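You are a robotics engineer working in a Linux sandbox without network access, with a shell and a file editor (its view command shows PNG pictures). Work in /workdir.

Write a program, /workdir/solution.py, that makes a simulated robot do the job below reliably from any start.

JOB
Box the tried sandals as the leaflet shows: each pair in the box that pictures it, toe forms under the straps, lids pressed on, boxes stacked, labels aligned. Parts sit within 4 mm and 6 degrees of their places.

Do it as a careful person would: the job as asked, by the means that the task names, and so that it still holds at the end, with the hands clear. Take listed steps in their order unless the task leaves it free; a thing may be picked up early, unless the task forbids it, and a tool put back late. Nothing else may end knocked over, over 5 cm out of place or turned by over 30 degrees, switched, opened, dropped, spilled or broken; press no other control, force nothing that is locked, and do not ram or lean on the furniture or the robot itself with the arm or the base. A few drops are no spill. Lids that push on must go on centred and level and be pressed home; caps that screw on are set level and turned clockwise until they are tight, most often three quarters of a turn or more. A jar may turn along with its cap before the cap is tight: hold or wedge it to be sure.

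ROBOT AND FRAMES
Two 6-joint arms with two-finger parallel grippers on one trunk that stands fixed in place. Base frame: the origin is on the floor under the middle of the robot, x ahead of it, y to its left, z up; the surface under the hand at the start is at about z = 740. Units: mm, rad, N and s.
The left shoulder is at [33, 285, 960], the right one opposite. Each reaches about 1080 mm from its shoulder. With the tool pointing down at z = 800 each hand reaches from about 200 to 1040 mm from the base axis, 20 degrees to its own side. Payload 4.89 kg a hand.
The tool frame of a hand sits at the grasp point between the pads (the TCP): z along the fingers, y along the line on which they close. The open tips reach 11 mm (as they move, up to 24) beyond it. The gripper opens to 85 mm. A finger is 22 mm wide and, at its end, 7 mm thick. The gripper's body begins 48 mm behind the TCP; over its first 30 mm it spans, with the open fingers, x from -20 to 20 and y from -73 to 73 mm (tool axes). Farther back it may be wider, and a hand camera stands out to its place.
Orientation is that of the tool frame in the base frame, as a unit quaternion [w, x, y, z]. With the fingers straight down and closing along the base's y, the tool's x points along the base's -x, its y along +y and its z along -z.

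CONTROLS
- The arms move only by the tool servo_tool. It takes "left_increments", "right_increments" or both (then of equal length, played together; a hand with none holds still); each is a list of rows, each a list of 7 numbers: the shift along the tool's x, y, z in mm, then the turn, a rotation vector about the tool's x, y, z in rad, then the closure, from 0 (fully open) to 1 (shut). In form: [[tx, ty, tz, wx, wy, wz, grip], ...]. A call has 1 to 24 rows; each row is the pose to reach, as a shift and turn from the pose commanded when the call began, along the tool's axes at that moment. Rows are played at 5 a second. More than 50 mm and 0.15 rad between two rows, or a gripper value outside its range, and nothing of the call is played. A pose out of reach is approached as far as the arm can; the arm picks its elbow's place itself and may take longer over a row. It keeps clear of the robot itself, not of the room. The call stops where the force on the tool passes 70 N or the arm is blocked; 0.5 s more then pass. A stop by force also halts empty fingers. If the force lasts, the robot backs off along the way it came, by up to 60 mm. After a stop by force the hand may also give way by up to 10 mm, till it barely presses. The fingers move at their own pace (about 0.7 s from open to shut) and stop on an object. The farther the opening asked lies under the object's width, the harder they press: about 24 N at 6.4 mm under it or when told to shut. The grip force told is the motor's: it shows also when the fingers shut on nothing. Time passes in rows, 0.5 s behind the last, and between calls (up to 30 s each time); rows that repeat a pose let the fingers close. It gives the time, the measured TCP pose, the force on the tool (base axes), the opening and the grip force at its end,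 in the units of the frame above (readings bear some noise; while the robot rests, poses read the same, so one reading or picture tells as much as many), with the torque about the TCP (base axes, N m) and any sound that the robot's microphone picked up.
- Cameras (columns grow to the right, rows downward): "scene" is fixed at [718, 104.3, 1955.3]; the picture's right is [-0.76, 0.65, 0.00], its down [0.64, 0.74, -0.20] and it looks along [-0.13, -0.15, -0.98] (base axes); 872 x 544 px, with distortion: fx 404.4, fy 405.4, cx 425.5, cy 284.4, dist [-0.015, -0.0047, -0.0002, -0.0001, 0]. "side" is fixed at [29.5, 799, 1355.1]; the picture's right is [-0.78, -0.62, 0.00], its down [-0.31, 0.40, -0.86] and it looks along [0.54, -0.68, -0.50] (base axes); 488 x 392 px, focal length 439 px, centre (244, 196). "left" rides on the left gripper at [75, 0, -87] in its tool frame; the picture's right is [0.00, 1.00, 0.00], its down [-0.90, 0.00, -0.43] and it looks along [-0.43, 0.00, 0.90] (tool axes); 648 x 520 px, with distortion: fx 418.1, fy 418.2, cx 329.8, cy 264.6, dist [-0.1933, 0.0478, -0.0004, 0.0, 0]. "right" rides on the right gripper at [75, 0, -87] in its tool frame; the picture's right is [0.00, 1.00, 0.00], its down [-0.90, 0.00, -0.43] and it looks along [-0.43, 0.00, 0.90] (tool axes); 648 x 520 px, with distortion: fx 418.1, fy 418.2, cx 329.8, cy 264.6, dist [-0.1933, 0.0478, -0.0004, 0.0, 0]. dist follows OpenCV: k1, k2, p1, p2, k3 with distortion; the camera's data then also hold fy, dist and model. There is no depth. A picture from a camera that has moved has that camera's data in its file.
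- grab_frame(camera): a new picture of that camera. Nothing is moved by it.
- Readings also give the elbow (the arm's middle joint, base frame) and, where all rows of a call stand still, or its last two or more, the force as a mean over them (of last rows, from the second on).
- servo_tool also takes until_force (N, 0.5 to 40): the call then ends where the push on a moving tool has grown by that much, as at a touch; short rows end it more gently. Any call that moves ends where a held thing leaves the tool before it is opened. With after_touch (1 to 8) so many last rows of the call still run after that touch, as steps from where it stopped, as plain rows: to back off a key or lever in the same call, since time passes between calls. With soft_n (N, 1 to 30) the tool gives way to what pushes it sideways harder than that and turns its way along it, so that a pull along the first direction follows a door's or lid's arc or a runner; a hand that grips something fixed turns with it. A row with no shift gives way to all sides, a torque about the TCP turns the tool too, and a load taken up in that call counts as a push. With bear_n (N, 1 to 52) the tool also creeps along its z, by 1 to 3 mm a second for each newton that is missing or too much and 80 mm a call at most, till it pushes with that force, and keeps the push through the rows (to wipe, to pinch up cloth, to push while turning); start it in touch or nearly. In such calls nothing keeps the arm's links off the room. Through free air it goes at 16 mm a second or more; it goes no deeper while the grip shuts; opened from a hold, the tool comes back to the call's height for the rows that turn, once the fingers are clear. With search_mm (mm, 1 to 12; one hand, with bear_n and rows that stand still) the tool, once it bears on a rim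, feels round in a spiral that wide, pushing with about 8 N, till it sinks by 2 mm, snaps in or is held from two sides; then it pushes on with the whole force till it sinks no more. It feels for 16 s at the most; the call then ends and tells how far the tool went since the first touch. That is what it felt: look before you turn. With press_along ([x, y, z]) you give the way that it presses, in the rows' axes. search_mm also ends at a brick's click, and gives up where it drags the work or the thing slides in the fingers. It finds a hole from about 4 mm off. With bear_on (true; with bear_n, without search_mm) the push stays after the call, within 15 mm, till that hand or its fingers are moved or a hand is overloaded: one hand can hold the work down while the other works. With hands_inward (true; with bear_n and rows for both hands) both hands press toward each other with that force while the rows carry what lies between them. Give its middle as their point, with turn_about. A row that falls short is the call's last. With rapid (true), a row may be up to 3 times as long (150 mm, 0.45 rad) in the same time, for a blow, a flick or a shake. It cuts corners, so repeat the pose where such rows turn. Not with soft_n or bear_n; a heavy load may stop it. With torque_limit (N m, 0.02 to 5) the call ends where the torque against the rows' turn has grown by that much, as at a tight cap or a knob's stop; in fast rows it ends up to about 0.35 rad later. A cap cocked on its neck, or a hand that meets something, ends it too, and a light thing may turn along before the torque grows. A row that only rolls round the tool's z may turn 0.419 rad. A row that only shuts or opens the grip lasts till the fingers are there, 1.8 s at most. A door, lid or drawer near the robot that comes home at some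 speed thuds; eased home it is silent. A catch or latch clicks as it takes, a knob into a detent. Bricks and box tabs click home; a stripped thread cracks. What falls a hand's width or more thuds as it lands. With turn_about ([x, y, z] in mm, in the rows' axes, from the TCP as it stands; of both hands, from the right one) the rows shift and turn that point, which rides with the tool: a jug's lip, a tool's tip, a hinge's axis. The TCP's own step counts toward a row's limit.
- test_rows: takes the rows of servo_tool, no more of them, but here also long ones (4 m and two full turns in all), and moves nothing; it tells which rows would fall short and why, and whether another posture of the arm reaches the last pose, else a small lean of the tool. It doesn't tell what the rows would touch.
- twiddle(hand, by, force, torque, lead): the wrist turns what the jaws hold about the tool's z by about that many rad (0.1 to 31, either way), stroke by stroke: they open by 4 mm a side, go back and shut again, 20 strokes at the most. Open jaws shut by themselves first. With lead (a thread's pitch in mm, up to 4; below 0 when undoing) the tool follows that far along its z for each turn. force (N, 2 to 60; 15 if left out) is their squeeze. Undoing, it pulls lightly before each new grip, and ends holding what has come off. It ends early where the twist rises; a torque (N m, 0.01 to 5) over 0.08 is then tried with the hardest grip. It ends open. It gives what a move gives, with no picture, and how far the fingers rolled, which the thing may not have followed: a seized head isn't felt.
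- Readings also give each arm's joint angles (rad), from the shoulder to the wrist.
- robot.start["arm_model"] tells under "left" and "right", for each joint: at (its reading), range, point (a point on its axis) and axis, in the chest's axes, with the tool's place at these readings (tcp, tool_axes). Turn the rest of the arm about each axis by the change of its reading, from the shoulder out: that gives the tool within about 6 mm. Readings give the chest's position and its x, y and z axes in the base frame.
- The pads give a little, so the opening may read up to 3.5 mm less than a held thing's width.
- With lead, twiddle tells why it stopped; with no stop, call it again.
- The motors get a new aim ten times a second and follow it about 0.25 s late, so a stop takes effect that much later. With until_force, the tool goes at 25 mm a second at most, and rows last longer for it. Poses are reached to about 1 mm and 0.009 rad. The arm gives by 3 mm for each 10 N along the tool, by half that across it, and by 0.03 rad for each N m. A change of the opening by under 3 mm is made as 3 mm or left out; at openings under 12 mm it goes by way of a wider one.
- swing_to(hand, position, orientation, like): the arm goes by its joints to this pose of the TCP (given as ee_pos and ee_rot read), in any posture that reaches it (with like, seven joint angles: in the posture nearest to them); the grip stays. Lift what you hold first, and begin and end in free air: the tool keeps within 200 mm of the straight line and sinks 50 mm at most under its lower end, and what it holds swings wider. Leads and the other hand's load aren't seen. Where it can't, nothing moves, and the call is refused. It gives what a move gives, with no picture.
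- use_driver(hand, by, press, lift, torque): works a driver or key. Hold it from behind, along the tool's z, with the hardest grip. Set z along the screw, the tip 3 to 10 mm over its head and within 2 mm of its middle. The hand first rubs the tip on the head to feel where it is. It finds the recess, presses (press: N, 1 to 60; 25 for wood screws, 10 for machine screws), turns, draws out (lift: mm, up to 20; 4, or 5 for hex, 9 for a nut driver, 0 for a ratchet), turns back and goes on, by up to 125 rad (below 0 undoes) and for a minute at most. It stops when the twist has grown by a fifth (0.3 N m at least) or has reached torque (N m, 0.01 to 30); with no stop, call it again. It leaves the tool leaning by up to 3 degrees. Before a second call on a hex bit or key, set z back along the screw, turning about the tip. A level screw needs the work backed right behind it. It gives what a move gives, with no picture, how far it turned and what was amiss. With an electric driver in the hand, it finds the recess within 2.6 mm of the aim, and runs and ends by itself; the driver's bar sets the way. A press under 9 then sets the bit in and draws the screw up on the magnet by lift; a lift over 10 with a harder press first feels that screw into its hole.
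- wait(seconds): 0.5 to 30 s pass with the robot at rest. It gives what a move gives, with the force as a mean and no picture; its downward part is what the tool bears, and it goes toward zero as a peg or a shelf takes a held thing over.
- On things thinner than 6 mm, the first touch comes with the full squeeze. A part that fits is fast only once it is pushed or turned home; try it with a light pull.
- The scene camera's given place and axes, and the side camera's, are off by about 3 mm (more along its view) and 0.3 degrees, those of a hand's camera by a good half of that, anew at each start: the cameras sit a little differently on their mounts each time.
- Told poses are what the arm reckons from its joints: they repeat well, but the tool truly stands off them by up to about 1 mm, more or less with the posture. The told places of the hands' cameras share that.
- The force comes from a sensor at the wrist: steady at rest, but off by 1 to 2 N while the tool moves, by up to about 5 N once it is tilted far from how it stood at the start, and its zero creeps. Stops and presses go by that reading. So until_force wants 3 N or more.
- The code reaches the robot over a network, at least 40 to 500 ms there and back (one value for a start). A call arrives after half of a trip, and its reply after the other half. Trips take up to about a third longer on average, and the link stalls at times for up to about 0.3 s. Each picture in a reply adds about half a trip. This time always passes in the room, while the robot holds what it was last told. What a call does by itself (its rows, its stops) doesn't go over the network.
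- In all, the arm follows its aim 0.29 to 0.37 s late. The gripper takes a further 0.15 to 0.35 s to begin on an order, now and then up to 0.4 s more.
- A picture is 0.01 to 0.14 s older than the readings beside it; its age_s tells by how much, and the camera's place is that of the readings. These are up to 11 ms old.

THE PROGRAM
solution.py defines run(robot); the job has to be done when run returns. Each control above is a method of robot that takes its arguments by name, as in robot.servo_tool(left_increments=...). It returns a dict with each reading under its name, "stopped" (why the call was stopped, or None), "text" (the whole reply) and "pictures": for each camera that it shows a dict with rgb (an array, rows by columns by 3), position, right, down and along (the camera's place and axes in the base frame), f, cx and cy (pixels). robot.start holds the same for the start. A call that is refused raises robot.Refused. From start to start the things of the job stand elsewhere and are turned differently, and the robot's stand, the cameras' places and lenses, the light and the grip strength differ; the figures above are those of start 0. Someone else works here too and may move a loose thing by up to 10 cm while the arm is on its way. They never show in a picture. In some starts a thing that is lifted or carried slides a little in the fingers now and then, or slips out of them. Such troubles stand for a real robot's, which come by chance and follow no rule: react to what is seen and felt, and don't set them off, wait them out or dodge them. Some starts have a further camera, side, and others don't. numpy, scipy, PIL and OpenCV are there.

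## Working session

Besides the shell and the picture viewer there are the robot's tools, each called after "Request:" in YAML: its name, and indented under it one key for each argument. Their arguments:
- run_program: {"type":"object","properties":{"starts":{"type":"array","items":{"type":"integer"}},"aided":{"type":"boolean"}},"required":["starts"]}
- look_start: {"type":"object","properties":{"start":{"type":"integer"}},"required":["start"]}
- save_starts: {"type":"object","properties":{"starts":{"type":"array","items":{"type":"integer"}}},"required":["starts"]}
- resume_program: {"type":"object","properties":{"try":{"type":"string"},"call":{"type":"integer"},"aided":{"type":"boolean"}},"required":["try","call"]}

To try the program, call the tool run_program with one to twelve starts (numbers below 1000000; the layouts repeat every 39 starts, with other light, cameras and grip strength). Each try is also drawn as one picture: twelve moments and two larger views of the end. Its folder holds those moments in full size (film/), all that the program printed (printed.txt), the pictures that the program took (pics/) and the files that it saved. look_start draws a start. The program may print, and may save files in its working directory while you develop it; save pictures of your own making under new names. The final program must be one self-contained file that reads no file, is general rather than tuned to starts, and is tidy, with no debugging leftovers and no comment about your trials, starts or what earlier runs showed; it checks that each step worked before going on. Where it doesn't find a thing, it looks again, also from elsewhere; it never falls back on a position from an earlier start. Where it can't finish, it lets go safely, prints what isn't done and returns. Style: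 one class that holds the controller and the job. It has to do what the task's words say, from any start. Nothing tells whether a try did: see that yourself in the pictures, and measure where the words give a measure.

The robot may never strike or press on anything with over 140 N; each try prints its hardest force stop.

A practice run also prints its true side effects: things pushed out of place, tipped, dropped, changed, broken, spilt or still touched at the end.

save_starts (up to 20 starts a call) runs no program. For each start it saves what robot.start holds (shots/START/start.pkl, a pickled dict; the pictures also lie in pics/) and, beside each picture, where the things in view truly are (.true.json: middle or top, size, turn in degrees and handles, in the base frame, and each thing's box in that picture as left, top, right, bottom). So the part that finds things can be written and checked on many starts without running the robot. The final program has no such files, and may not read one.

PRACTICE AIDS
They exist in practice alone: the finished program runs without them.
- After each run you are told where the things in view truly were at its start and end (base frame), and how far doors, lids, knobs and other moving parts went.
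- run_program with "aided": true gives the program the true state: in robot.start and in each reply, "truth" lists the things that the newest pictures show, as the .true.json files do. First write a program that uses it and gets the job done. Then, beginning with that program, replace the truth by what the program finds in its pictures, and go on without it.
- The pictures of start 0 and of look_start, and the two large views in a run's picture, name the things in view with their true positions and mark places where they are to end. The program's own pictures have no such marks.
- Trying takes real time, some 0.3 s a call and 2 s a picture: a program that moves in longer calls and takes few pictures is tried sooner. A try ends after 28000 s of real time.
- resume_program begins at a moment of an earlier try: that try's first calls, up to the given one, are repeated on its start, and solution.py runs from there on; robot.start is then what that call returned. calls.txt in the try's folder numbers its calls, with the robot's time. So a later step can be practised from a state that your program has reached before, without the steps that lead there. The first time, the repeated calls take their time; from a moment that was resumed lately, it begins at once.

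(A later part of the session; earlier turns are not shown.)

```bash
cd /workdir && sed -n 330,760p sol.py
```

```text
                return True
        return False

    def move(self, goals, step=40.0, **options):
        count = max(len(self.line(hand, self.aim[hand], goal, step)) for hand, goal in goals.items())
        paths = {hand: self.line(hand, self.aim[hand], goal, step, count) for hand, goal in goals.items()}
        return self.play({hand: path + path[-1:] for hand, path in paths.items()}, **options)

    def travel(self, goals, hanging=25.0):
        """Goes up, across and down, so that what hangs under the tool passes over everything."""
        def lifted(hand, point, axes):
            height = self.ceiling + hanging + 18
            return (self.reachable(hand, (*point[:2], height), axes) if point[2] < height else point), axes

        routes = {hand: [self.aim[hand], lifted(hand, *self.aim[hand]), lifted(hand, *goal), goal]
                  for hand, goal in goals.items()}
        step = 30.0 if self.load else 45.0
        paths = {hand: [] for hand in goals}
        for leg in range(3):
            count = max(len(self.line(hand, *route[leg:leg + 2], step)) for hand, route in routes.items())
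            for hand, route in routes.items():
                paths[hand] += self.line(hand, *route[leg:leg + 2], step, count)
        self.play({hand: path + path[-1:] * 3 for hand, path in paths.items()})

    def set_opening(self, hand, opening):
        self.opening[hand] = opening
        self.play({hand: [self.aim[hand]] * 3})

    def let_go(self, hand, opening):
        if opening != self.opening[hand]:
            self.set_opening(hand, opening)
        point, axes = self.aim[hand]
        self.move({hand: (point - 30 * axes[:, 2], axes)}, step=10)

    def park(self, *hands):
        goals = {hand: (vec(330, 560 * SIDE[hand], 1080), DOWN) for hand in hands}
        goals = {hand: goal for hand, goal in goals.items() if np.linalg.norm(self.aim[hand][0] - goal[0]) > 10}
        if goals:
            self.travel(goals)

    # Pictures

    def picture(self, hand):
        """A hand camera's picture as logarithmic tones, with the fingers blanked out."""
        shot = self.robot.grab_frame(camera=hand)['pictures'][hand]
        left, _, right = np.linalg.svd(vec(shot['right'], shot['down'], shot['along']))
        smooth = cv2.GaussianBlur(shot['rgb'].astype(np.float32), (0, 0), 0.7)
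        red, green, blue = np.log(smooth + 4).transpose(2, 0, 1)
        view = SimpleNamespace(hand=hand, origin=vec(*shot['position']), axes=left @ right,
                               focal=vec(shot['f'], shot.get('fy', shot['f'])), centre=vec(shot['cx'], shot['cy']),
                               lens=shot.get('dist', [0] * 5), tone=np.dstack([red - green, blue - green, green]))
        point, axes = self.tool(hand)
        gap, tip = self.width(hand) / 2, tip_length(self.width(hand))
        pad = (gap - 2, tip + 2), (gap + 9, tip + 2), (gap - 2, tip - 42), (gap + 14, tip - 42)
        link = (gap - 2, tip - 40), (gap + 22, tip - 40), (66, -66), (gap / 2, -66)
        for side in (1, -1):
            for half, section in ((12, pad), (14, link)):
                corners = vec(*[(x, side * y, z) for x in (-half, half) for y, z in section])
                self.blank(view, point + corners @ axes.T)
        return view

    def blank(self, view, points):
        pixels = np.clip(self.project(view, points), -3000, 3000)
        cv2.fillConvexPoly(view.tone, cv2.convexHull(pixels.astype(np.int32)), (np.nan,) * 3)

    def look_from(self, hand, camera, yaw):
        self.park(*(other for other in HANDS if other != hand))
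        axes = turn(yaw) @ DOWN
        point = camera - axes @ CAMERA
        point[2] = max(point[2], self.ceiling + 43)
        self.travel({hand: (self.reachable(hand, point), axes)})
        return self.picture(hand)

    def look_at(self, hand, point, distance, yaw):
        distance = max(distance, self.ceiling + 130 - point[2])
        return self.look_from(hand, point[:3] + turn(yaw) @ vec(-0.22, 0, 1) * distance, yaw)

    def rays(self, view, points):
        local = world(self.mount[view.hand], (points - view.origin) @ view.axes.T)
        return local[..., :2] / np.maximum(local[..., 2:], 1)

    def project(self, view, points):
        rays = self.rays(view, points)
        k1, k2, p1, p2, k3 = view.lens
        square = np.minimum((rays ** 2).sum(-1, keepdims=True), 2.0)
        radial = 1 + square * (k1 + square * (k2 + square * k3))
        bent = rays * (radial + 2 * rays @ vec([p2], [p1])) + square * (p2, p1)
        return bent * view.focal + view.centre

    def sample(self, view, pixels):
        maps = pixels.reshape(len(pixels), -1, 2).astype(np.float32)
        tone = cv2.remap(view.tone, maps, None, cv2.INTER_LINEAR, borderValue=(np.nan,) * 3)
        return tone.reshape(*pixels.shape[:-1], 3) - self.white[view.hand]

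    def patch(self, view, pose, half_length, half_width, z):
        """The tones that a picture shows on a level rectangle in a thing's frame."""
        x, y = np.meshgrid(np.arange(-half_length, half_length, 4), np.arange(-half_width, half_width, 4))
        return self.sample(view, self.project(view, world(pose, np.dstack([x, y, 0 * x + z]))))

    @staticmethod
    def evidence(cue, tone):
        """Strength of a cue along profiles that run outward across an outline; 1 is just enough."""
        def at(shift):
            return tone[:, 4 + shift:tone.shape[1] - 4 + shift]

        lighter = (np.exp(at(1)[..., 2]) - np.exp(at(-1)[..., 2])) / 0.06
        if cue == 'outside':
            warmer = np.maximum((at(1) - at(-1)) @ vec(0.5, -1, 0) / 0.12, 0) ** 0.3
            return np.maximum(lighter, warmer) * colour('navy', at(-2)) * (1 - colour('navy', at(3)))
        if cue == 'lining':
            return -lighter * colour('navy', at(2)) * (1 - colour('navy', at(-3)))
        if cue == 'stitch':
            inner, middle, outer = (np.exp(at(shift) @ vec(0, 1, 1)) for shift in (-2, 0, 2))
            on_sole = colour('sole', at(-4)) * colour('sole', (at(3) + at(4)) / 2)
            return (2 * middle / (inner + outer) - 1) / 0.06 * on_sole
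        uncovered = 1 - np.maximum(colour('coral', at(4)), colour('teal', at(4)))
        if cue == 'footbed':
            sole_ends = colour('sole', at(-3)) * (1 - colour('sole', at(4)))
            return (at(-1) - at(1))[..., 0] / 0.05 * sole_ends * uncovered
        if cue == 'shaded':
            bare = 1 - np.maximum.reduce([colour(name, at(-4)) for name in ('sole', 'coral', 'teal')])
            return (at(-1) - at(1)) @ vec(0, 1, 1) / 0.1 * bare * uncovered
        step = (at(1) + at(2) - at(-1) - at(-2)) @ vec(0.25, -0.5, 0)
        warmth = at(-4) @ vec(0.5, -1, 0)
        pale = np.where(step > 0, ramp(-warmth, -0.32, -0.25), ramp(-warmth, -0.2, -0.15))
        return np.abs(step) / 0.035 * ramp(warmth, 0.03, 0.06) * pale * (1 - colour('beige', at(4))) * uncovered

    def trace(self, view, cue, corners, pose, reach):
        """Points of an outline that a picture shows, their normals and pixels there, and how many were in view."""
        rays = self.rays(view, world(pose, corners)).astype(np.float32)
        solid = cue in ('outside', 'form', 'shaded')
        order = cv2.convexHull(rays, returnPoints=False)[:, 0] if solid else np.arange(len(rays))
        sense = np.sign(cv2.contourArea(rays[order], oriented=True))
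        order = np.append(order, order[0])
        run = np.append(0, np.cumsum(np.linalg.norm(np.diff(rays[order], axis=0), axis=1)))
        marks = np.linspace(0, run[-1], int(np.clip(run[-1] / 0.012, 50, 900)), endpoint=False)
        points, ahead = (np.column_stack([np.interp(marks + lead, run, axis) for axis in corners[order].T])
                         for lead in (0, 0.001))
        pixels = self.project(view, world(pose, points))
        along = self.project(view, world(pose, ahead)) - pixels
        along /= np.linalg.norm(along, axis=1, keepdims=True) + 1e-9
        normals = along[:, ::-1] * (sense, -sense)
        offsets = np.arange(-reach - 5, reach + 6)
        grid = (pixels[:, None, None] + offsets[:, None, None] * normals[:, None, None]
                + np.arange(-3, 4)[:, None] * along[:, None, None])
        strength = self.evidence(cue, self.sample(view, grid).mean(2))
        in_view = np.isfinite(strength[:, reach + 1]).sum()
        strength = np.nan_to_num(strength)
        inner = strength[:, 1:-1]
        peaks = np.where((inner > 1) & (inner >= strength[:, :-2]) & (inner >= strength[:, 2:]), inner, 0)
        best = 1 + np.argmax(np.sqrt(peaks) / (1 + (offsets[5:-5] / reach) ** 2), axis=1)
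        before, peak, after = (strength[np.arange(len(best)), best + k] for k in (-1, 0, 1))
        shift = best - reach - 1 + (after - before) / np.maximum(4 * peak - 2 * before - 2 * after, 1e-6)
        found = peaks.any(1)
        return points[found], normals[found], (pixels + shift[:, None] * normals)[found], in_view

    def fit(self, shape, guess, views, slack, calibrate=False):
        """The pose that lays a shape's outline on the pictures, and the least share of it that one of them shows."""
        hand = views[0].hand
        start = np.append(np.zeros(6), self.mount[hand] if calibrate else [])
        stiffness = np.diag(1 / vec(*slack, 2, 2, 2, 0.25, 0.25, 0.25)[:len(start)] ** 2)
        nudges = 0.01 * np.eye(len(start) + 1)[:, 1:]

        def errors(values):
            if calibrate:
                self.mount[hand] = values[6:]
            pose = compose(guess, values[:6])
            return [((self.project(view, world(pose, points)) - seen) * normals).sum(1)
                    for view, points, normals, seen, _ in matches]

        values = start
        for reach in (20, 14, 9, 6, 4, 3, 3):
            outline = shape.rough if reach > 10 else shape.fine
            matches = [(view, *self.trace(view, *outline, compose(guess, values[:6]), reach)) for view in views]
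            for scale in (reach / 3, reach / 6):
                error, *nudged = (np.concatenate(errors(values + nudge)) for nudge in nudges)
                slopes = (np.array(nudged) - error) / 0.01
                weighted = slopes * 0.25 / (1 + (error / scale) ** 2)
                gradient = weighted @ error + stiffness @ (values - start)
                values = values - np.linalg.solve(weighted @ slopes.T + stiffness, gradient)
        shares = [np.sum(np.abs(error) < 1.2) / max(match[-1], 30) for error, match in zip(errors(values), matches)]
        return compose(guess, values[:6]), min(shares)

    def measure(self, shape, guess, views, floor, rigour=1.0):
        """The pose of a thing near a guess, made exact where it lies level on the floor; None if it isn't there."""
        free, free_proof = self.fit(shape, guess, views, FREE)
        pose, proof = best_of(self.fit(shape, level(start, floor), views, LEVEL) for start in (guess, free))
        doubt = 0.6 if shape is FORM and floor > BOARD + 10 else 0.8 if shape in (FORM, CLOSED) else 1
        if (tilt(free) > 2 or abs(free[2] - floor) > 3.5) and proof < doubt * free_proof:
            pose = free
        return pose if max(proof, free_proof) > rigour * shape.proof else None

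    def chart(self, name, views, points):
        """A map from -1 to 1 of a colour at a grid of points; the steepest views count most."""
        total, weights = 0, 1e-4
        for view in views:
            share = colour(name, self.sample(view, self.project(view, points)))
            steep = ((view.origin[2] - points[..., 2]) / np.linalg.norm(view.origin - points, axis=-1)) ** 8
            total = total + np.nan_to_num(2 * share - 1) * steep
            weights = weights + np.isfinite(share) * steep
        return (total / weights).astype(np.float32)

    @staticmethod
    def stencil(corners, stroke):
        half = int(np.linalg.norm(corners, axis=1).max()) + 3
        image = np.zeros((2 * half + 1,) * 2, np.float32)
        drawn = [np.round((corners + half) * 16).astype(np.int32)]
        if stroke:
            cv2.polylines(image, drawn, True, 1, stroke, shift=4)
        else:
            cv2.fillPoly(image, drawn, 1, shift=4)
        return image / image.sum()

    def search(self, shape, views, centre, radius):
        """Level poses round a centre, at its height, where the pictures show a shape's colours; the best first."""
        cell = 3.0
        span = np.arange(-radius - 165, radius + 166, cell)
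        ground = np.stack([*np.meshgrid(centre[0] + span, centre[1] + span), np.full((len(span),) * 2, centre[2])], -1)
        charts = [self.chart(name, views, ground + (0, 0, corners[:, 2].mean()))
                  for name, _, corners, _ in shape.layers]
        best, best_yaw = np.full(ground.shape[:2], -1.0), np.zeros(ground.shape[:2])
        for yaw in range(0, shape.period, 10 if shape is FORM else 5):
            score = 0
            for chart, (_, weight, corners, stroke) in zip(charts, shape.layers):
                stencil = self.stencil((corners @ turn(yaw).T)[:, :2] / cell, stroke)
                score = score + weight * cv2.filter2D(chart, -1, stencil, borderType=cv2.BORDER_CONSTANT)
            best_yaw[score > best] = yaw
            best = np.maximum(best, score)
        best[np.abs(ground - centre[:3]).max(-1) > radius] = -1
        poses, enough = [], 0.3
        while len(poses) < 6 and best.max() > enough:
            spot = np.unravel_index(best.argmax(), best.shape)
            if not self.is_settled(shape, ground[spot]):
                poses.append(vec(*ground[spot], best_yaw[spot], 0, 0))
                enough = max(enough, 0.7 * best[spot])
            best[np.linalg.norm(ground - ground[spot], axis=-1) < 0.9 * np.ptp(shape.fine[1][:, 1])] = -1
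        return poses

    # Finding things

    def survey(self):
        self.overview = []
        for x, pitch in ((330, 0), (560, 0), (760, -6)):
            self.travel({hand: (vec(x, 250 * SIDE[hand], 1110), turn(0, pitch) @ DOWN) for hand in HANDS})
            self.overview += [self.picture(hand) for hand in HANDS]

    @staticmethod
    def nearer_hand(pose):
        return 'left' if pose[1] > 0 else 'right'

    def inspect(self, hand, shape, guess):
        """Looks at a thing from close by, following it if it lies aside; gives its pose, or None, and the picture."""
        for _ in range(3):
            if shape in (BOX, LID, CLOSED):
                yaw = guess[3] + 90 + 180 * round((self.heading(hand, guess) - guess[3] - 90) / 180)
                view = self.look_at(hand, world(guess, (0, 0, BOX_HEIGHT if shape is BOX else LID_HEIGHT)), 275, yaw)
            else:
                view = self.look_at(hand, guess, 250, guess[3] + self.grasp_for(hand, shape, shape.grips[0], guess)[3])
            pose = self.measure(shape, guess, [view], guess[2])
            if pose is None:
                starts = self.search(shape, [view], guess, 130)
                poses = (self.measure(shape, start, [view], guess[2]) for start in starts)
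                pose = next((pose for pose in poses if pose is not None and not self.is_settled(shape, pose)), None)
            if pose is None:
                break
            moved, guess = apart(pose, guess), facing(shape, pose, guess[3])
            if moved < 20:
                return guess, view
        return None, view

    def is_settled(self, shape, pose):
        return any(kind is shape and apart(pose, place) < 35 for kind, place in self.settled)

    def candidates(self, shape, guess, near, radius):
        """Places to look for a thing: where it should be, where the overview shows one, and where a new one does."""
        def shown(floor):
            poses = self.search(shape, self.overview, vec(*near[:2], floor), radius)
            return sorted(poses, key=lambda pose: apart(pose, near))

        if guess is not None:
            yield guess
        yield from shown(BOARD)
        self.survey()
        for floor in (BOARD, self.ceiling - BOX_HEIGHT - 2, self.ceiling - 20):
            yield from shown(floor)

    def find(self, shape, guess, near, hand=None, radius=700):
        """Gives the hand that saw a thing, its pose and the picture, and blanks the thing out of the overview."""
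        for place in self.candidates(shape, guess, near, radius):
            looker = hand if hand and apart(place, near) < 150 else self.nearer_hand(place)
            pose, view = self.inspect(looker, shape, place)
            if pose is not None:
                for part in self.overview:
                    self.blank(part, world(pose, shape.rough[1]))
                return looker, facing(shape, pose, (near if guess is None else guess)[3]), view
        raise LookupError(f'no {shape.name} was found')

    def refresh(self, hand, thing):
        """Measures a box or a boxed sandal anew with this hand's camera."""
        thing.pose = self.find(thing.shape, thing.pose, thing.pose, hand, 130)[1]
        return thing.pose

    def read_label(self, box):
        """Turns a box's frame to have the label at its back; tells how much more coral than teal the label shows."""
        hand = self.nearer_hand(box.pose)
        face = np.stack(np.meshgrid([-150], np.arange(-55, 56), np.arange(15, 70)), -1)[:, 0]
        for half_turn in (0, 180):
            pose = box.pose + (0, 0, 0, half_turn, 0, 0)
            camera = world(pose, (-235, 0, 260)) + (0, 70 * SIDE[hand], 0)
            view = self.look_from(hand, camera, pose[3])
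            tone = self.sample(view, self.project(view, world(pose, face)))
            if np.nanmean(colour('navy', tone)) < 0.5:
                box.pose = pose
                return np.nanmean(colour('coral', tone) - colour('teal', tone))
        raise LookupError('no label was found on a box')

    def balance(self, hand):
        """Takes a first measure of the camera's colour cast from the pale things in the overview."""
        tones = np.vstack([view.tone.reshape(-1, 3) for view in self.overview if view.hand == hand])
        warmth, brightness = (tones - USUAL_GREY) @ vec(0.5, -1, 0), tones[:, 2] - USUAL_GREY[2]
        self.white[hand] = np.median(tones[(np.abs(warmth) < 0.2) & (np.abs(brightness) < 0.5)], 0)

    def calibrate(self, hand, box):
        """Learns the camera's exact colour cast and how it sits on the hand, from views of the empty box."""
        views = []
        for distance, yaw in ((280, 90), (330, 0), (280, -90), (190, -90)):
            views.append(self.look_at(hand, world(box.pose, (0, 0, BOX_HEIGHT)), distance, box.pose[3] + yaw))
            box.pose = self.fit(BOX, box.pose, views, LEVEL)[0]
        self.white[hand] += np.nanmedian(self.patch(views[0], box.pose, 100, 50, BOX_FLOOR), (0, 1))
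        box.pose, proof = self.fit(BOX, box.pose, views, LEVEL, calibrate=True)
        if proof < 0.6:
            raise RuntimeError('the views of the box do not agree')

    def find_boxes(self, retries=2):
        try:
            self.settled, self.mount = [], {hand: np.zeros(6) for hand in HANDS}
            self.survey()
            for hand in HANDS:
                self.balance(hand)
            for _ in range(2):
                self.settled.append((BOX, level(self.find(BOX, None, vec(450, 0, BOARD, 0, 0, 0))[1], BOARD)))
            boxes, self.settled = [SimpleNamespace(shape=BOX, pose=pose) for _, pose in self.settled], []
            self.lagoon, self.coral = sorted(boxes, key=self.read_label)
            for hand in HANDS:
                self.calibrate(hand, self.coral)
        except (RuntimeError, LookupError):
            if not retries:
                raise
            self.find_boxes(retries - 1)

    # Handling with one hand

    @staticmethod
    def tool_at(pose, rise=0.0):
        return pose[:3] + (0, 0, rise), turn(*pose[3:]) @ DOWN

    def tool_pose(self, hand):
        point, axes = self.tool(hand)
        return frame(point, axes @ DOWN)

    def grasp_for(self, hand, shape, grip, pose):
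        """The tool's pose in a thing's frame, the other way round where the wrist demands it."""
        grasp = grip.pose.copy()
        if grip is BY_WALL:
            grasp[1] *= np.sign(-SIDE[hand] * np.cos(np.radians(pose[3])))
        tool = compose(pose, grasp)
        if abs(wrap(tool[3] - self.heading(hand, tool))) > (165 if shape.period == 360 else 90):
            grasp[3] += 180
        return grasp

    def held_pose(self):
        return compose(self.tool_pose(self.load.hand), relative(self.load.grasp, np.zeros(6)))

    def holding(self):
        width = self.width(self.load.hand)
        return abs(width - self.load.grip.width) < 7 and width > self.opening[self.load.hand] + 1.2

    def pick(self, hand, shape, grip, pose, view, home):
        """Takes a thing after a last look, unless something is in the way; home is where to put it back if need be."""
        self.opening[hand] = grip.opening
        grasp = self.grasp_for(hand, shape, grip, pose)
        above = compose(pose, grasp)
        self.travel({hand: self.tool_at(level(above, above[2] + 55))})
        pose = self.measure(shape, pose, [view, self.picture(hand)], max(pose[2], BOARD), 0.5)
        if pose is None:
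            raise RuntimeError(f'the {shape.name} has moved')
        tool = self.leaned(hand, compose(pose, grasp))
        self.move({hand: self.tool_at(compose(tool, vec(0, 0, 45, 0, 0, 0)))})
        self.move({hand: self.tool_at(tool)}, step=5, until_force=6)
        if np.linalg.norm(self.tool(hand)[0] - tool[:3]) > 4:
            self.let_go(hand, grip.opening)
            return False
        self.set_opening(hand, grip.squeeze)
        self.load = SimpleNamespace(hand=hand, shape=shape, grip=grip, home=home, bias=np.zeros(6),
                                    grasp=relative(pose, self.tool_pose(hand)), hanging=grasp[2] + 8 + shape.sag)
        if shape in (FORM, BOX):
            self.load.bias = self.load_offset()
        else:
            self.check_load()
        return True

    def load_offset(self):
        """How far off its expected pose the held thing appears; nought for a form or box that can't be made out."""
        load = self.load
        if not self.holding():
            raise RuntimeError(f'the {load.shape.name} is not in the fingers')
        view = self.picture(load.hand)
        shape = squashed(load.shape, load.grip, self.width(load.hand))
        expected = compose(self.held_pose(), load.bias)
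        pivot = load.grip.pose * (1, 1, 1, 0, 0, 0)
        starts = (compose(compose(expected, pivot + (0, 0, 0, 0, pitch, 0)), -pivot) for pitch in shape.swings)
        pose, proof = best_of(self.fit(shape, start, [view], shape.play) for start in starts)
        if proof < 0.3 and load.shape not in (FORM, BOX):
            raise RuntimeError(f'the {shape.name} is not seen in the fingers')
        return relative(expected, pose) * (proof > shape.proof)

    def check_load(self):
        """Makes up for a slide of the held thing in the fingers."""
        slide = self.load_offset()
        if max(np.linalg.norm(slide[:3]), np.linalg.norm(slide[3:])) > self.load.shape.least_slide:
            self.load.grasp = relative(slide, self.load.grasp)

    def set_down(self, goal):
        """Carries the held thing to a goal, correcting for how it sits at each stage, and lets go of it there."""
        def over(rise, aside=0.0):
            return {hand: self.tool_at(compose(compose(goal, vec(0, aside, 0, 0, 0, 0)), load.grasp), rise)}

        load, hand = self.load, self.load.hand
        if load.grip is BY_ENDS and abs(wrap(load.grasp[3] - 90)) > 90:
            goal = compose(goal, vec(0, 0, 0, 180, 0, 0))
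        hover, berth = self.ceiling + 22 - goal[2], 0 if load.shape in (FORM, BOX) else -SANDAL_BERTH
```

```bash
cd /workdir && sed -n 760,1240p sol.py
```

```text
        hover, berth = self.ceiling + 22 - goal[2], 0 if load.shape in (FORM, BOX) else -SANDAL_BERTH
        self.travel(over(hover, berth), load.hanging)
        for _ in range(3):
            self.check_load()
            self.move(over(hover, berth))
            if not self.move(over(9, berth), step=5, until_force=5):
                break
            if load.shape is BOX:
                load.grasp[2] = self.tool(hand)[0][2] - goal[2]
                break
            point, axes = self.aim[hand]
            self.move({hand: (point + (0, 0, goal[2] + hover - self.held_pose()[2]), axes)})
        else:
            raise RuntimeError(f'something is in the way of the {load.shape.name}')
        self.check_load()
        self.move(over(5), step=3, until_force=6)
        self.move(over(-0.3), step=2, until_force=5)
        self.release()

    def release(self):
        load, self.load = self.load, None
        self.let_go(load.hand, min(load.grip.width + 18, load.grip.opening))

    def put_back(self):
        """Returns what is still held to where it came from; tells where the thing was last held."""
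        load, hand = self.load, self.load.hand
        tool = compose(load.home, load.grasp)
        if self.holding():
            try:
                self.travel({hand: self.tool_at(tool, 25 + load.shape.sag)}, load.hanging)
                self.move({hand: self.tool_at(tool)}, step=4, until_force=5)
            except RuntimeError:
                if self.holding() and self.tool(hand)[0][2] > tool[2] + 30:
                    raise
        last = self.held_pose()
        self.release()
        return last

    def press(self, hand, pose, height, force, shifts):
        """Bears with the shut fingers on the middle of a lid, or of a box's floor, and draws it through the shifts."""
        self.park(*(other for other in HANDS if other != hand))
        self.opening[hand] = 0
        top = world(pose, (0, 0, height + tip_length(0)))
        axes = turn(facing(BOX, pose, self.heading(hand, top))[3]) @ DOWN
        self.travel({hand: (top + (0, 0, 12), axes)})
        self.move({hand: (top - (0, 0, 4), axes)}, step=3, until_force=4)
        rows = [self.row(hand, shift) for shift in shifts]
        self.servo({hand: rows[:1] * 4 + rows + rows[-1:] * 2}, bear_n=force)
        self.servo({hand: [self.row(hand, (0, 0, rise)) for rise in range(3, 40, 3)]})

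    def recover(self):
        """Empties the hands and lifts them clear; tells where a thing that they had was last held."""
        last = self.return_lid() if self.lid_route else self.put_back() if self.load else None
        self.move({hand: (self.reachable(hand, (*point[:2], max(point[2], self.ceiling + 45)), axes), axes)
                   for hand, (point, axes) in self.aim.items()})
        return last

    def install(self, shape, target, near, limits, guess=None):
        """Brings a thing to the goal that target(hand) measures, and takes it again until it is seen to lie there.

        limits are for x, y and yaw. Gives the hand that did it and the thing's pose.
        """
        hand, home, allowance, grips = None, None, np.zeros(6), cycle(shape.grips)
        grip = next(grips)
        for attempt in range(10):
            try:
                hand, pose, view = self.find(shape, guess, near, hand)
                guess, goal = pose, target(hand)
                error = relative(goal, pose)
                error[3] = wrap(error[3], 180 if shape is FORM else 360)
                miss = np.linalg.norm(error[[0, 1, 3]] / limits)
                if miss < 1 + attempt / 8 and abs(error[2]) < 3 and tilt(error) < 5:
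                    if home is not None and home[2] < BOARD + 3:
                        self.vacated.append(home)
                    return hand, pose
                allowance -= error * (0.5, 0.5, 0, 0.5, 0, 0) * (miss < 2.5)
                if home is None or apart(pose, goal) > 150:
                    home = pose
                if not self.pick(hand, shape, grip, pose, view, home):
                    grip = next(grips)
                elif grip is BY_FLANKS:
                    # The box has no room for this grip, so the form is first laid where its ends can be got at.
                    free = min(self.vacated or [home], key=lambda place: apart(place, pose))
                    grip, guess = next(grips), facing(FORM, level(free, BOARD), pose[3])
                    self.set_down(guess)
                else:
                    self.set_down(compose(goal, allowance))
                    guess = goal
            except RuntimeError:
                lost = self.recover()
                if lost is not None:
                    guess = level(lost, near[2] if apart(lost, near) < 90 else BOARD)
        raise RuntimeError(f'the {shape.name} could not be put in its place')

    # Toe forms

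    def form_in_sandal(self, hand, sandal):
        """Looks under the straps from the heel; gives the form's pose in the sandal's frame, or None."""
        self.opening[hand] = WIDE_OPEN
        for camera in ((-115, 0, 200), (-95, 0, 215)):
            view = self.look_from(hand, world(sandal.pose, camera), sandal.pose[3])
            pose, proof = self.fit(sandal.shape, sandal.pose, [view], LEVEL)
            sandal.pose = pose if proof > 0.25 else self.refresh(hand, sandal)
            guesses = (on_footbed(x, sandal.form_place[1], 0) for x in np.arange(FORM_HOME, -70, -13.5))
            slack = (6, 2.5, 0.05, 2.5, 0.1, 0.1)
            form, proof = best_of(self.fit(TUCKED_FORM, compose(sandal.pose, at), [view], slack) for at in guesses)
            if proof > 0.15:
                return relative(sandal.pose, form)
        return None

    def beside_wall(self, hand, sandal, form, tips, opening):
        """The tool's pose with its tips at a point of a form's frame, closing across it and leaning off the wall."""
        pose = compose(compose(sandal.pose, form), vec(*tips, 0, 0, WALL_LEAN))
        flip = abs(wrap(pose[3] - self.heading(hand, pose))) > 90
        return self.tool_at(compose(pose, vec(0, 0, tip_length(opening), 180 * flip, 0, 0)))

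    def descend(self, hand, point, axes):
        """Comes to a pose along the tool's own axis; tells whether it got there."""
        self.travel({hand: (point - 40 * axes[:, 2], axes)})
        self.move({hand: (point, axes)}, step=5, until_force=5)
        return np.linalg.norm(self.tool(hand)[0] - point) < 3

    def lead_form(self, hand, sandal, form, squaring):
        """Squares a form by its flanks if asked, takes it near its back and leads it in as far as the straps allow."""
        def tool(x, y, yaw, height, along=-29):
            return self.beside_wall(hand, sandal, on_footbed(x, y, yaw), (along, 0, height), 36)

        # The lower finger gets a deep hold only where the form overhangs the heel. It has little room between the
        # form and the other sandal's strap, so it comes down close to the form.
        deep, clear = np.interp(form[1], (-7, -4), (3.8, 6.2)) if form[0] < -45 else 6.2, 7.9
        lying, entered = form[[0, 1, 3]], vec(FORM_ENTERED, sandal.form_place[1] - 0.4, 0)
        first = min(-8 if squaring else -29, -17 - form[0])
        self.opening[hand] = 44
        with suppress(RuntimeError):
            if self.descend(hand, *tool(*lying + (0, 1.2, 0), deep, first)):
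                if squaring:
                    self.opening[hand] = 37
                    self.play({hand: [tool(*lying, deep, first)] * 5})
                    self.set_opening(hand, 43)
                self.move({hand: tool(*lying, deep)}, step=5)
                self.set_opening(hand, 34)
            if self.width(hand) > 35.5 > self.opening[hand]:
                centred = np.linspace(lying, (lying[0], *entered[1:]), 4)
                way = lying, *centred, *np.linspace(centred[-1], entered, 14), entered
                self.play({hand: [tool(*step, clear) for step in way]})
        self.let_go(hand, 43)

    def push_form(self, hand, sandal, form, home):
        """Pushes a form the rest of its way with the side of the shut fingers."""
        def tool(x):
            place = vec(x, sandal.form_place[1], footbed(x - 50), 0, 0, 0)
            return self.beside_wall(hand, sandal, place, (-45.7, 0, 3.3), 0)

        self.opening[hand] = 0
        with suppress(RuntimeError):
            if self.descend(hand, *tool(form[0] - 7)):
                way = *np.arange(home, form[0] - 7, -2.5)[::-1], home, home, home - 3, home - 6
                self.play({hand: [tool(x) for x in way]})
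        self.let_go(hand, 0)

    def insert_form(self, sandal, hand=None):
        """Lays a toe form on a sandal's heel and works it under the straps; a hand is named to go on with one."""
        def heel(hand):
            return compose(self.refresh(hand, sandal), start)

        start = on_footbed(FORM_START, FORM_OVERHANGING[sandal.shape.foot], 0) * (1, 1, 1, 1, 0, 1)
        place, leads, pushes = sandal.form_place, 0, 0
        for _ in range(12):
            form = self.form_in_sandal(hand, sandal) if hand else None
            if form is None:
                near = compose(sandal.pose, start)
                hand, pose = self.install(FORM, heel, near, (7, 2.5, 5), near if hand else None)
                form, leads, pushes = facing(FORM, relative(sandal.pose, pose), 0), 0, 0
            if form[0] > place[0] - 3.5:
                self.settled.append((FORM, compose(sandal.pose, form)))
                sandal.form = form
                return
            astray = abs(form[1] - place[1]) > 3 or abs(form[3]) > 7
            if form[0] < FORM_ENTERED - 15 or astray and leads < 3 and form[0] < FORM_ENTERED + 4.5:
                self.lead_form(hand, sandal, form, squaring=leads % 2 == 0)
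                leads += 1
            else:
                self.push_form(hand, sandal, form, place[0] + pushes)
                pushes += 1
        raise RuntimeError('a toe form does not go under the straps')

    # Lids

    @staticmethod
    def lid_ends(lid, half, rise=0.0):
        """Tool poses at the ends of a lid whose x points to the left hand, cameras outward, leaning for reach."""
        return {hand: (world(lid, (SIDE[hand] * half, 0, 27)) + (0, 0, rise),
                       turn(*lid[3:]) @ turn(0, 0, -LID_LEAN) @ turn(90 + 90 * SIDE[hand]) @ DOWN) for hand in HANDS}

    def between_hands(self):
        """The pose of a lid held between the hands."""
        (left, left_axes), (right, right_axes) = (self.tool(hand) for hand in HANDS)
        along = unit(left - right)
        across = unit(np.cross(along, left_axes[:, 2] + right_axes[:, 2]))
        axes = np.column_stack([along, across, np.cross(along, across)]) @ turn(0, 0, LID_LEAN)
        return frame((left + right) / 2 - 27 * axes[:, 2], axes)

    def holding_lid(self):
        return 322 < np.linalg.norm(self.tool('left')[0] - self.tool('right')[0]) < 334

    def carry(self, shift=(0, 0, 0), rotation=(0, 0, 0), count=22):
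        """Moves the lid that both hands press between them; easing in and out keeps the pressure steady."""
        middle = self.aim['right'][1].T @ (self.tool('left')[0] - self.tool('right')[0]) / 2
        shares = [*(1 - np.cos(np.linspace(0, np.pi, count + 1)[1:])) / 2, 1, 1]
        rows = {hand: [self.row(hand, vec(*shift) * share, vec(*rotation) * share) for share in shares]
                for hand in HANDS}
        self.servo(rows, hands_inward=True, bear_n=18, turn_about=middle.tolist())
        if not self.holding_lid():
            raise RuntimeError('the lid is not between the hands')

    def carry_to(self, goal):
        start = self.between_hands()
        stages = max(np.linalg.norm(goal[:3] - start[:3]) / 130, abs(wrap(goal[3] - start[3])) / 15.5, 1)
        for left in range(int(np.ceil(stages)), 0, -1):
            now = self.between_hands()
            self.carry((goal[:3] - now[:3]) / left, rotation_between(turn(*now[3:]), turn(*goal[3:])) / left)

    def make_way(self, lid, blocked):
        """Slides a lid toward a blocked hand and back, which moves what lies too near that end aside."""
        self.lid_route = []
        self.move(self.lid_ends(lid, 173, 60))
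        way = np.linspace((0, 0, 0), turn(lid[3])[:, 0] * 40 * SIDE[blocked], 9)
        self.press(self.nearer_hand(lid), lid, LID_HEIGHT, 10, [*way, *way[::-1]])

    def take_lid(self, lid):
        lying = lid[2] < BOARD + 10
        for hand in HANDS:
            self.opening[hand] = 68.0
        self.travel(self.lid_ends(lid, 173, 60))
        seen, proof = best_of(self.fit(LID, lid, [self.picture(hand)], LEVEL) for hand in HANDS)
        if lying and (proof < 0.65 or apart(seen, lid) > 6):
            raise RuntimeError('the lid has moved')
        if self.move(self.lid_ends(lid, 173), step=5, until_force=6):
            if lying:
                self.make_way(lid, max(HANDS, key=lambda hand: self.force(hand)[2]))
            raise RuntimeError('something was in the way to the lid')
        self.carry(count=8)

    def drop_lid(self):
        self.lid_route, lid = [], self.between_hands()
        with suppress(RuntimeError):
            self.move(self.lid_ends(lid, 172), step=3)
        self.move(self.lid_ends(lid, 175), step=4)
        self.move(self.lid_ends(lid, 175, 45))
        return lid

    def return_lid(self):
        """Carries the lid back along its route, if the hands still have it, and lets go; tells where that was."""
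        with suppress(RuntimeError):
            while self.lid_route and self.holding_lid():
                self.carry_to(self.lid_route.pop())
        return self.drop_lid()

    @staticmethod
    def route(lid, box):
        """Poses of a lid from where it lies to above a box; it is turned where both arms reach."""
        hover = box[2] + BOX_HEIGHT + 20
        yaw = lid[3] + wrap(box[3] - lid[3] - 45, 180) + 45
        places = [(*lid[:2], lid[2] + 1, lid[3]), (*lid[:2], lid[2] + 45, lid[3]), (lid[0], lid[1] / 2, hover, lid[3]),
                  (box[0] - 30, box[1], hover, lid[3]), (box[0] - 30, box[1], hover, yaw), (*box[:2], hover - 8, yaw)]
        return [vec(*place, 0, 0) for place in places]

    def lid_miss(self, box):
        """The shift and yaw that bring the held lid onto a box's rim; each camera compares the two at its own end."""
        held, misses = self.between_hands(), []
        for hand in HANDS:
            view, end = self.picture(hand), vec(150 * SIDE[hand], 0, 0)
            lid, lid_proof = self.fit(LID, held, [view], (0.5, 5, 2, 0.3, 0.3, 1.5))
            walls, walls_proof = self.fit(WALLS, facing(WALLS, box.pose, held[3]), [view], (3, 3, 0.5, 0.3, 0.1, 0.1))
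            if min(lid_proof, walls_proof) < 0.12:
                raise RuntimeError('the lid and the box are not seen where they should be')
            misses.append(world(walls, end + (0, 0, BOX_HEIGHT)) - world(lid, end))
        left, right = misses
        return vec(*(left + right) / 2, np.degrees((left - right) @ turn(held[3])[:, 1] / 300))

    def lower_lid(self, box):
        """Lines the held lid up with a box and lowers it; if it catches on the rim, it is tried a little aside."""
        aside = np.zeros(2)
        for twist in (0, 0, 0.35, -0.35, 0, 0.6, -0.6, 0):
            for corrections_left in range(5, -1, -1):
                x, y, z, yaw = self.lid_miss(box) + (*aside, 0, twist)
                if np.hypot(x, y) + 2.6 * abs(yaw) < 0.9 or not corrections_left:
                    break
                self.carry((x, y, z + 10), (0, 0, np.radians(yaw)), 4)
            above, borne = self.between_hands(), sum(map(self.force, HANDS))
            self.carry((0, 0, z - 7), count=10)
            if (sum(map(self.force, HANDS)) - borne)[2] < 4.5:
                self.carry((0, 0, LID_SEAT - BOX_HEIGHT + 5), count=12)
                return
            lean = (turn(*self.between_hands()[3:]) - turn(*above[3:]))[:2, 2]
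            aside -= 0.8 * lean / max(np.linalg.norm(lean), 0.012)
            self.carry((0, 0, 7 - z), count=10)
        raise RuntimeError('the lid does not go over the rim')

    def fit_lid(self, box, route):
        self.lid_route = route[:1]
        self.take_lid(route[0] - (0, 0, 1, 0, 0, 0))
        for pose in route[1:]:
            self.carry_to(pose)
            self.lid_route.append(pose)
        self.lower_lid(box)
        self.drop_lid()

    def take_off(self, lid, route):
        """Returns a lid that lies askew on a box to the start of its route."""
        lid = facing(LID, lid, 135)
        self.take_lid(lid)
        self.lid_route = [*route[:-1], level(lid, max(lid[2] + 15, route[-2][2]))]
        self.return_lid()

    def lid_on(self, hand, box):
        """The pose of the lid that was set on a box, be it seated or caught on the rim; None if there is none."""
        seat = facing(LID, box.pose + (0, 0, LID_SEAT, 0, 0, 0), 180)
        view = self.look_at(hand, world(seat, (0, 0, LID_HEIGHT)), 275, box.pose[3] - 90 * SIDE[hand])
        if not np.nanmean(colour('navy', self.patch(view, seat, 130, 70, LID_HEIGHT))) > 0.92:
            return None
        seated, seated_proof = self.fit(LID, seat, [view], (4, 4, 1.5, 2, 0.3, 0.3))
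        perches = (compose(seat, vec(0, 0, rise, 0, pitch, roll))
                   for rise, pitch, roll in ((26, 0, 0), (13, 5, 0), (13, -5, 0), (13, 0, 8), (13, 0, -8)))
        caught, caught_proof = best_of(self.fit(LID, perch, [view], (2, 2, 5, 2, 3, 3)) for perch in perches)
        lid = seated if seated_proof > 0.85 * caught_proof else caught
        return lid if lid[2] > seat[2] - 5 and caught_proof + seated_proof > 0.4 else None

    def part_boxes(self):
        """Draws the empty lagoon box aside if it leaves the coral one's lid too little room; tells whether it did."""
        hand = self.nearer_hand(self.lagoon.pose)
        beside = relative(self.coral.pose, self.refresh(hand, self.lagoon))
        side = np.sign(beside[1])
        gap = min(side * world(beside, WALLS.fine[1])[:, 1]) - max(WALLS.fine[1][:, 1])
        if not -5 < gap < 30:
            return False
        shift = turn(self.coral.pose[3])[:, 1] * side * (42 - gap)
        self.press(hand, self.lagoon.pose, BOX_FLOOR, 10, np.linspace((0, 0, 0), shift, 14))
        self.lagoon.pose[:3] += shift
        return True

    def close(self, box):
        """Sets a lid on a box and presses it until it is heard to snap and seen to sit."""
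        hand, guess, route, presses = self.nearer_hand(box.pose), None, [], 0
        for _ in range(12):
            try:
                if box is self.coral and self.part_boxes():
                    continue
                lid = self.lid_on(hand, box) if route else None
                if lid is None:
                    lid = self.find(LID, guess, box.pose)[1]
                    if not route or lid[2] < box.pose[2] + 50:
                        route = self.route(facing(LID, lid, 90), self.steady(hand, box))
                        guess, presses, self.lid_fast = None, 0, False
                        self.fit_lid(box, route)
                        continue
                if abs(lid[2] - box.pose[2] - LID_SEAT) > 3.5 or tilt(lid) > 1.5:
                    self.take_off(lid, route)
                    guess = route[0] - (0, 0, 1, 0, 0, 0)
                elif presses > 2 or presses and self.lid_fast:
                    self.settled.append((LID, lid))
                    return
                else:
                    self.press(hand, lid, LID_HEIGHT, 52 if presses else 20, np.zeros((4, 3)))
                    presses += 1
            except RuntimeError:
                last = self.recover()
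                if last is not None:
                    guess = level(last, box.pose[2] + BOX_HEIGHT if apart(last, box.pose) < 100 else BOARD)
        raise RuntimeError('a lid could not be put on')

    # The stack

    def square_up(self, hand, box, place, tolerance):
        """Nudges the upper box, open or closed, with the side of the shut fingers until it stands over a place."""
        size = np.ptp(box.shape.fine[1], axis=0)
        stations = vec((0, 0, 0), (110, 0, 0), (-110, 0, 0))
        for _ in range(10):
            shifts = world(relative(box.pose, facing(BOX, place, box.pose[3])), stations) - stations
            errors = shifts[(0, 1, 2), (0, 1, 1)]
            worst = np.argmax(np.abs(errors))
            if abs(errors[worst]) < tolerance:
                return
            axis = min(worst, 1)
            way = np.sign(errors[worst]) * turn(box.pose[3])[:, axis]
            touch = world(box.pose, stations[worst]) - way * (size[axis] / 2 + (13.3 if box.shape is BOX else 11))
            touch[2] = self.ceiling - 14 + tip_length(0)
            axes = turn(wrap(box.pose[3] + 90 * axis, 180)) @ DOWN
            self.opening[hand] = 0
            self.travel({hand: (touch - 10 * way + (0, 0, 30), axes)})
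            self.move({hand: (touch - 10 * way, axes)}, step=5, until_force=5)
            distance = min(abs(errors[worst]), 35)
            self.move({hand: (touch + (distance + 0.3) * way, axes)}, step=2)
            self.move({hand: (touch - 10 * way, axes)}, step=5)
            box.pose[:3] += way * distance * (0.5 if axis else 1)
            self.refresh(hand, box)
        raise RuntimeError('the boxes could not be squared up')

    def steady(self, hand, box):
        """Measures an open box anew, squares the upper one up if it has shifted, and gives the box's datum."""
        self.refresh(hand, box)
        if box is self.lagoon:
            self.square_up(hand, box, self.base[hand], 3.5)
        return self.datum(hand, box)

    def datum(self, hand, box):
        """The frame in which a box is packed; for the upper box it is midway between its own and the lower one's."""
        return compose(box.pose, relative(box.pose, self.base[hand]) / 2) if box is self.lagoon else box.pose

    def stack(self):
        lid = SimpleNamespace(shape=CLOSED, pose=self.coral.pose + (0, 0, LID_SEAT, 0, 0, 0))
        for hand in HANDS:
            self.base[hand] = level(self.refresh(hand, lid), BOARD + LID_SEAT + LID_HEIGHT)
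        self.ceiling += LID_SEAT + LID_HEIGHT
        _, self.lagoon.pose = self.install(BOX, self.base.get, self.base['left'], (1.4, 1.4, 0.8), self.lagoon.pose)

    def finish_stack(self):
        hand = self.nearer_hand(self.coral.pose)
        top = SimpleNamespace(shape=CLOSED, pose=self.lagoon.pose + (0, 0, LID_SEAT, 0, 0, 0))
        self.refresh(hand, top)
        self.square_up(hand, top, self.base[hand], 1.8)

    # The job

    def pack_sandal(self, box, sandal):
        """Lays a sandal in its box; its form's place is midway between where the sandal and the box would have it."""
        hand, sandal.pose = self.install(sandal.shape, lambda hand: compose(self.steady(hand, box), sandal.place),
                                         compose(box.pose, sandal.place), (1.8, 1.8, 2.2), sandal.pose)
        by_sandal = vec(FORM_HOME, FORM_OUTWARD[sandal.shape.foot], 0, 0, 0, 0)
        by_box = relative(sandal.pose, compose(compose(self.datum(hand, box), sandal.place), by_sandal))
        sandal.form_place = (by_sandal + by_box)[:2] / 2

    def pack_pair(self, box, strap):
        box.sandals = []
        for foot in (1, -1):
            sandal = SimpleNamespace(shape=sandal_shape(strap, foot), pose=None,
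                                     place=vec(0.5 * foot, 43 * foot, BOX_FLOOR, 90 - 90 * foot, 0, 0))
            self.pack_sandal(box, sandal)
            sandal.shape = sandal_shape(strap, foot, filled=True)
            box.sandals.append(sandal)

    def insert_forms(self, box):
        for sandal in box.sandals:
            self.insert_form(sandal)
        self.check_pair(box)

    def check_pair(self, box):
        """Lays a sandal anew if the work on the forms has shifted it, and then sees to its form again."""
        hand = self.nearer_hand(box.pose)
        for sandal in box.sandals:
            error = relative(compose(self.steady(hand, box), sandal.place), self.refresh(hand, sandal))
            if np.linalg.norm(error[[0, 1, 3]] / (3.3, 3.3, 4.5)) > 1:
                self.pack_sandal(box, sandal)
                self.insert_form(sandal, hand)
            if apart(sandal.form, sandal.form_place) > 4:
                print(f'The toe form in the {sandal.shape.name} seems to be over 4 mm off its place.')

    def work(self):
        steps = {
            'finding the boxes': self.find_boxes,
            'boxing the coral pair': lambda: self.pack_pair(self.coral, 'coral'),
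            "the coral pair's toe forms": lambda: self.insert_forms(self.coral),
            'the first lid': lambda: self.close(self.coral),
            'stacking the boxes': self.stack,
            'boxing the teal pair': lambda: self.pack_pair(self.lagoon, 'teal'),
            "the teal pair's toe forms": lambda: self.insert_forms(self.lagoon),
            'the second lid': lambda: self.close(self.lagoon),
            'squaring up the stack': self.finish_stack,
        }
        try:
            for name, step in list(steps.items()):
                step()
                del steps[name]
        except (RuntimeError, LookupError) as problem:
            print(f"Stopped: {problem}. Not done: {', '.join(steps)}.")
        try:
            self.recover()
            self.park(*HANDS)
        except RuntimeError as problem:
            print(f'The hands may not be clear: {problem}.')
```

```bash
cd /workdir && ls -d *075* runs/*075* tries/*075* 2>/dev/null; ls; cat wrap.py
```

```text
runs/075_start81
runs/075_start82
runs/075_start83
runs/075_start84
runs/075_start85
runs/075_start86
acc.py
ba.py
base.py
base2.py
cal.py
cam.py
case.py
collect.txt
dbg.py
dev0.py
drops.py
ds.py
ed.py
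exp1.py
exp10.py
exp11.py
exp12.py
exp13.py
exp14.py
exp15.py
exp16.py
exp17.py
exp18.py
exp19.py
exp2.py
exp20.py
exp3.py
exp4.py
exp5.py
exp6.py
exp7.py
exp8.py
exp9.py
forms.py
grips.py
heel.py
hov.py
leads.py
leaf.py
lf.py
lf2.py
lf3.py
lg.sh
log.txt
m1.py
m2.py
mk.py
mk.sh
mont.py
moved.py
pc.py
per.py
pics
pushes.py
reg.py
rp.py
rq.py
runs
shots
sol.py
solution.py
start0
stats.py
summ.py
summ2.py
surv.py
tmp
track.py
tuck.py
wrap.py


# ---- development wrapper ----
import re, pickle, time, traceback, functools
np.set_printoptions(precision=1, suppress=True, linewidth=220)
LOG = open('log.txt', 'w')
def log(*a, out=False):
    s = ' '.join(str(x) for x in a); LOG.write(s + '\n'); LOG.flush()
    if out: print(s)
HEIGHT = {'closed': 14, 'coral': 26, 'teal': 24.5, 'toe': 9, 'box': 48, 'lid': 14}
def versus(shape, pose, truth):
    key = shape.name.split()[0]
    want = {'closed': 'lid', 'coral': 'coral slide', 'teal': 'teal cross', 'toe': 'toe form', 'box': 'sandal box', 'lid': 'lid'}[key]
    c = world(pose, (0, 0, HEIGHT[key])); L = [t for t in truth or [] if want in t['name']]
    if not L: return ''
    t = min(L, key=lambda t: np.linalg.norm(c - t['centre']))
    return f"ERR {c - t['centre']} {wrap(pose[3] - t['yaw'] - (90 if key in ('box', 'lid', 'closed') else 0), shape.period):.1f} ttilt {t['tilt']}"
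class Dev(Packer):
    n = 0; calls = 0; depth = 0
    def __init__(s, robot):
        class R:
            start = robot.start; Refused = robot.Refused
            def __getattr__(_, k):
                def f(**kw):
                    r = getattr(robot, k)(**kw); s.calls += 1; s.reply = r
                    if k == 'servo_tool' and r['stopped']: log('   ' * s.depth, '!stop', s.calls, r['stopped'][:150], *[(h[0], r[h + '_ee_pos'], r[h + '_force'], r[h + '_width']) for h in HANDS if h + '_increments' in kw])
                    return r
                return f
        super().__init__(R())
    def picture(s, hand):
        v = super().picture(hand); s.n += 1; v.n = s.n; v.truth = s.reply.get('truth'); shot = s.reply['pictures'][hand]
        cv2.imwrite(f'v{s.n:03d}.png', shot['rgb'][:, :, ::-1])
        pickle.dump(dict(shot={k: x for k, x in shot.items() if k != 'rgb'}, hand=hand, truth=v.truth, mount=s.mount, white=s.white,
                         state={k: x for k, x in s.state.items() if k.endswith(('pos', 'rot', 'width'))}), open(f'v{s.n:03d}.pkl', 'wb'))
        return v
    def fit(s, shape, guess, views, slack, *a, **k):
        p, q = super().fit(shape, guess, views, slack, *a, **k)
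        log('   ' * s.depth, 'fit', shape.name, [v.n for v in views], 'g', guess, '->', p, f'q {q:.2f}', versus(shape, p, views[-1].truth))
        return p, q
    def servo(s, rows, **o):
        super().servo(rows, **o)
        if o.get('bear_n', 0) > 20 or re.search('click|thud|sound|heard', s.state['text']): log('TEXT', ' '.join(l for l in s.state['text'].splitlines() if not l.startswith(('left_', 'right_', 'chest'))))
        if o.get('bear_n'): log('   ' * s.depth, 'bear', s.between_hands() if len(rows) > 1 else '', *[(h[0], s.state[h + '_ee_pos'], s.state[h + '_force']) for h in rows])
    def play(s, paths, **o):
        r = super().play(paths, **o)
        for h, p in paths.items():
            if not r and np.linalg.norm(s.tool(h)[0] - p[-1][0]) > 2.5: log('   ' * s.depth, '!short', s.calls, h, p[-1][0], s.tool(h)[0], s.force(h))
        return r
def brief(x):
    return x.name if hasattr(x, 'name') else f'grip{x.pose[3]:.0f}' if hasattr(x, 'soft') else x.shape.name if hasattr(x, 'pose') else f'v{x.n}' if hasattr(x, 'tone') else '(' + ', '.join(map(brief, x)) + ')' if isinstance(x, tuple) else str(x)
def traced(name):
    inner = getattr(Packer, name)
    def f(s, *a, **k):
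        log('   ' * s.depth, f'> {name} c{s.calls} t{s.state["time"]:.0f}', brief(tuple(x for x in a if not callable(x))), *([s.state[a[0] + '_width'], s.state[a[0] + '_gripper_force'], s.force(a[0])] if name == 'let_go' else [])); s.depth += 1
        try: r = inner(s, *a, **k)
        except Exception as e:
            if not getattr(e, 'told', 0): log(f'   EXC in {name} c{s.calls} v{s.n}:', str(e)[:110], out=True); e.told = 1
            raise
        finally: s.depth -= 1
        if r is not None: log('   ' * s.depth, f'< {name}', brief(r))
        if name == 'pick' and r: log('   ' * s.depth, '< pick w', s.state[a[0] + '_width'], s.force(a[0]), 'grasp', s.load.grasp)
        if name == 'calibrate': log('   ' * s.depth, '< mount', np.round(s.mount[a[0]], 2).tolist(), np.round(s.white[a[0]], 2).tolist())
        return r
    setattr(Dev, name, f)
for name in TRACED if 'TRACED' in globals() else 'survey read_label calibrate find install pick set_down load_offset recover form_in_sandal lead_form push_form let_go take_lid fit_lid lid_miss take_off drop_lid press part_boxes make_way close lid_on return_lid square_up stack insert_form check_pair put_back'.split():
    if hasattr(Packer, name): traced(name)
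def run(robot):
    d = Dev(robot)
    try: d.work()
    except Exception: log(traceback.format_exc()); log(traceback.format_exc()[-90:], out=True)
    log(f'calls {d.calls} pictures {d.n} time {d.state["time"]:.0f} cpu {time.process_time():.0f}', out=True)
```

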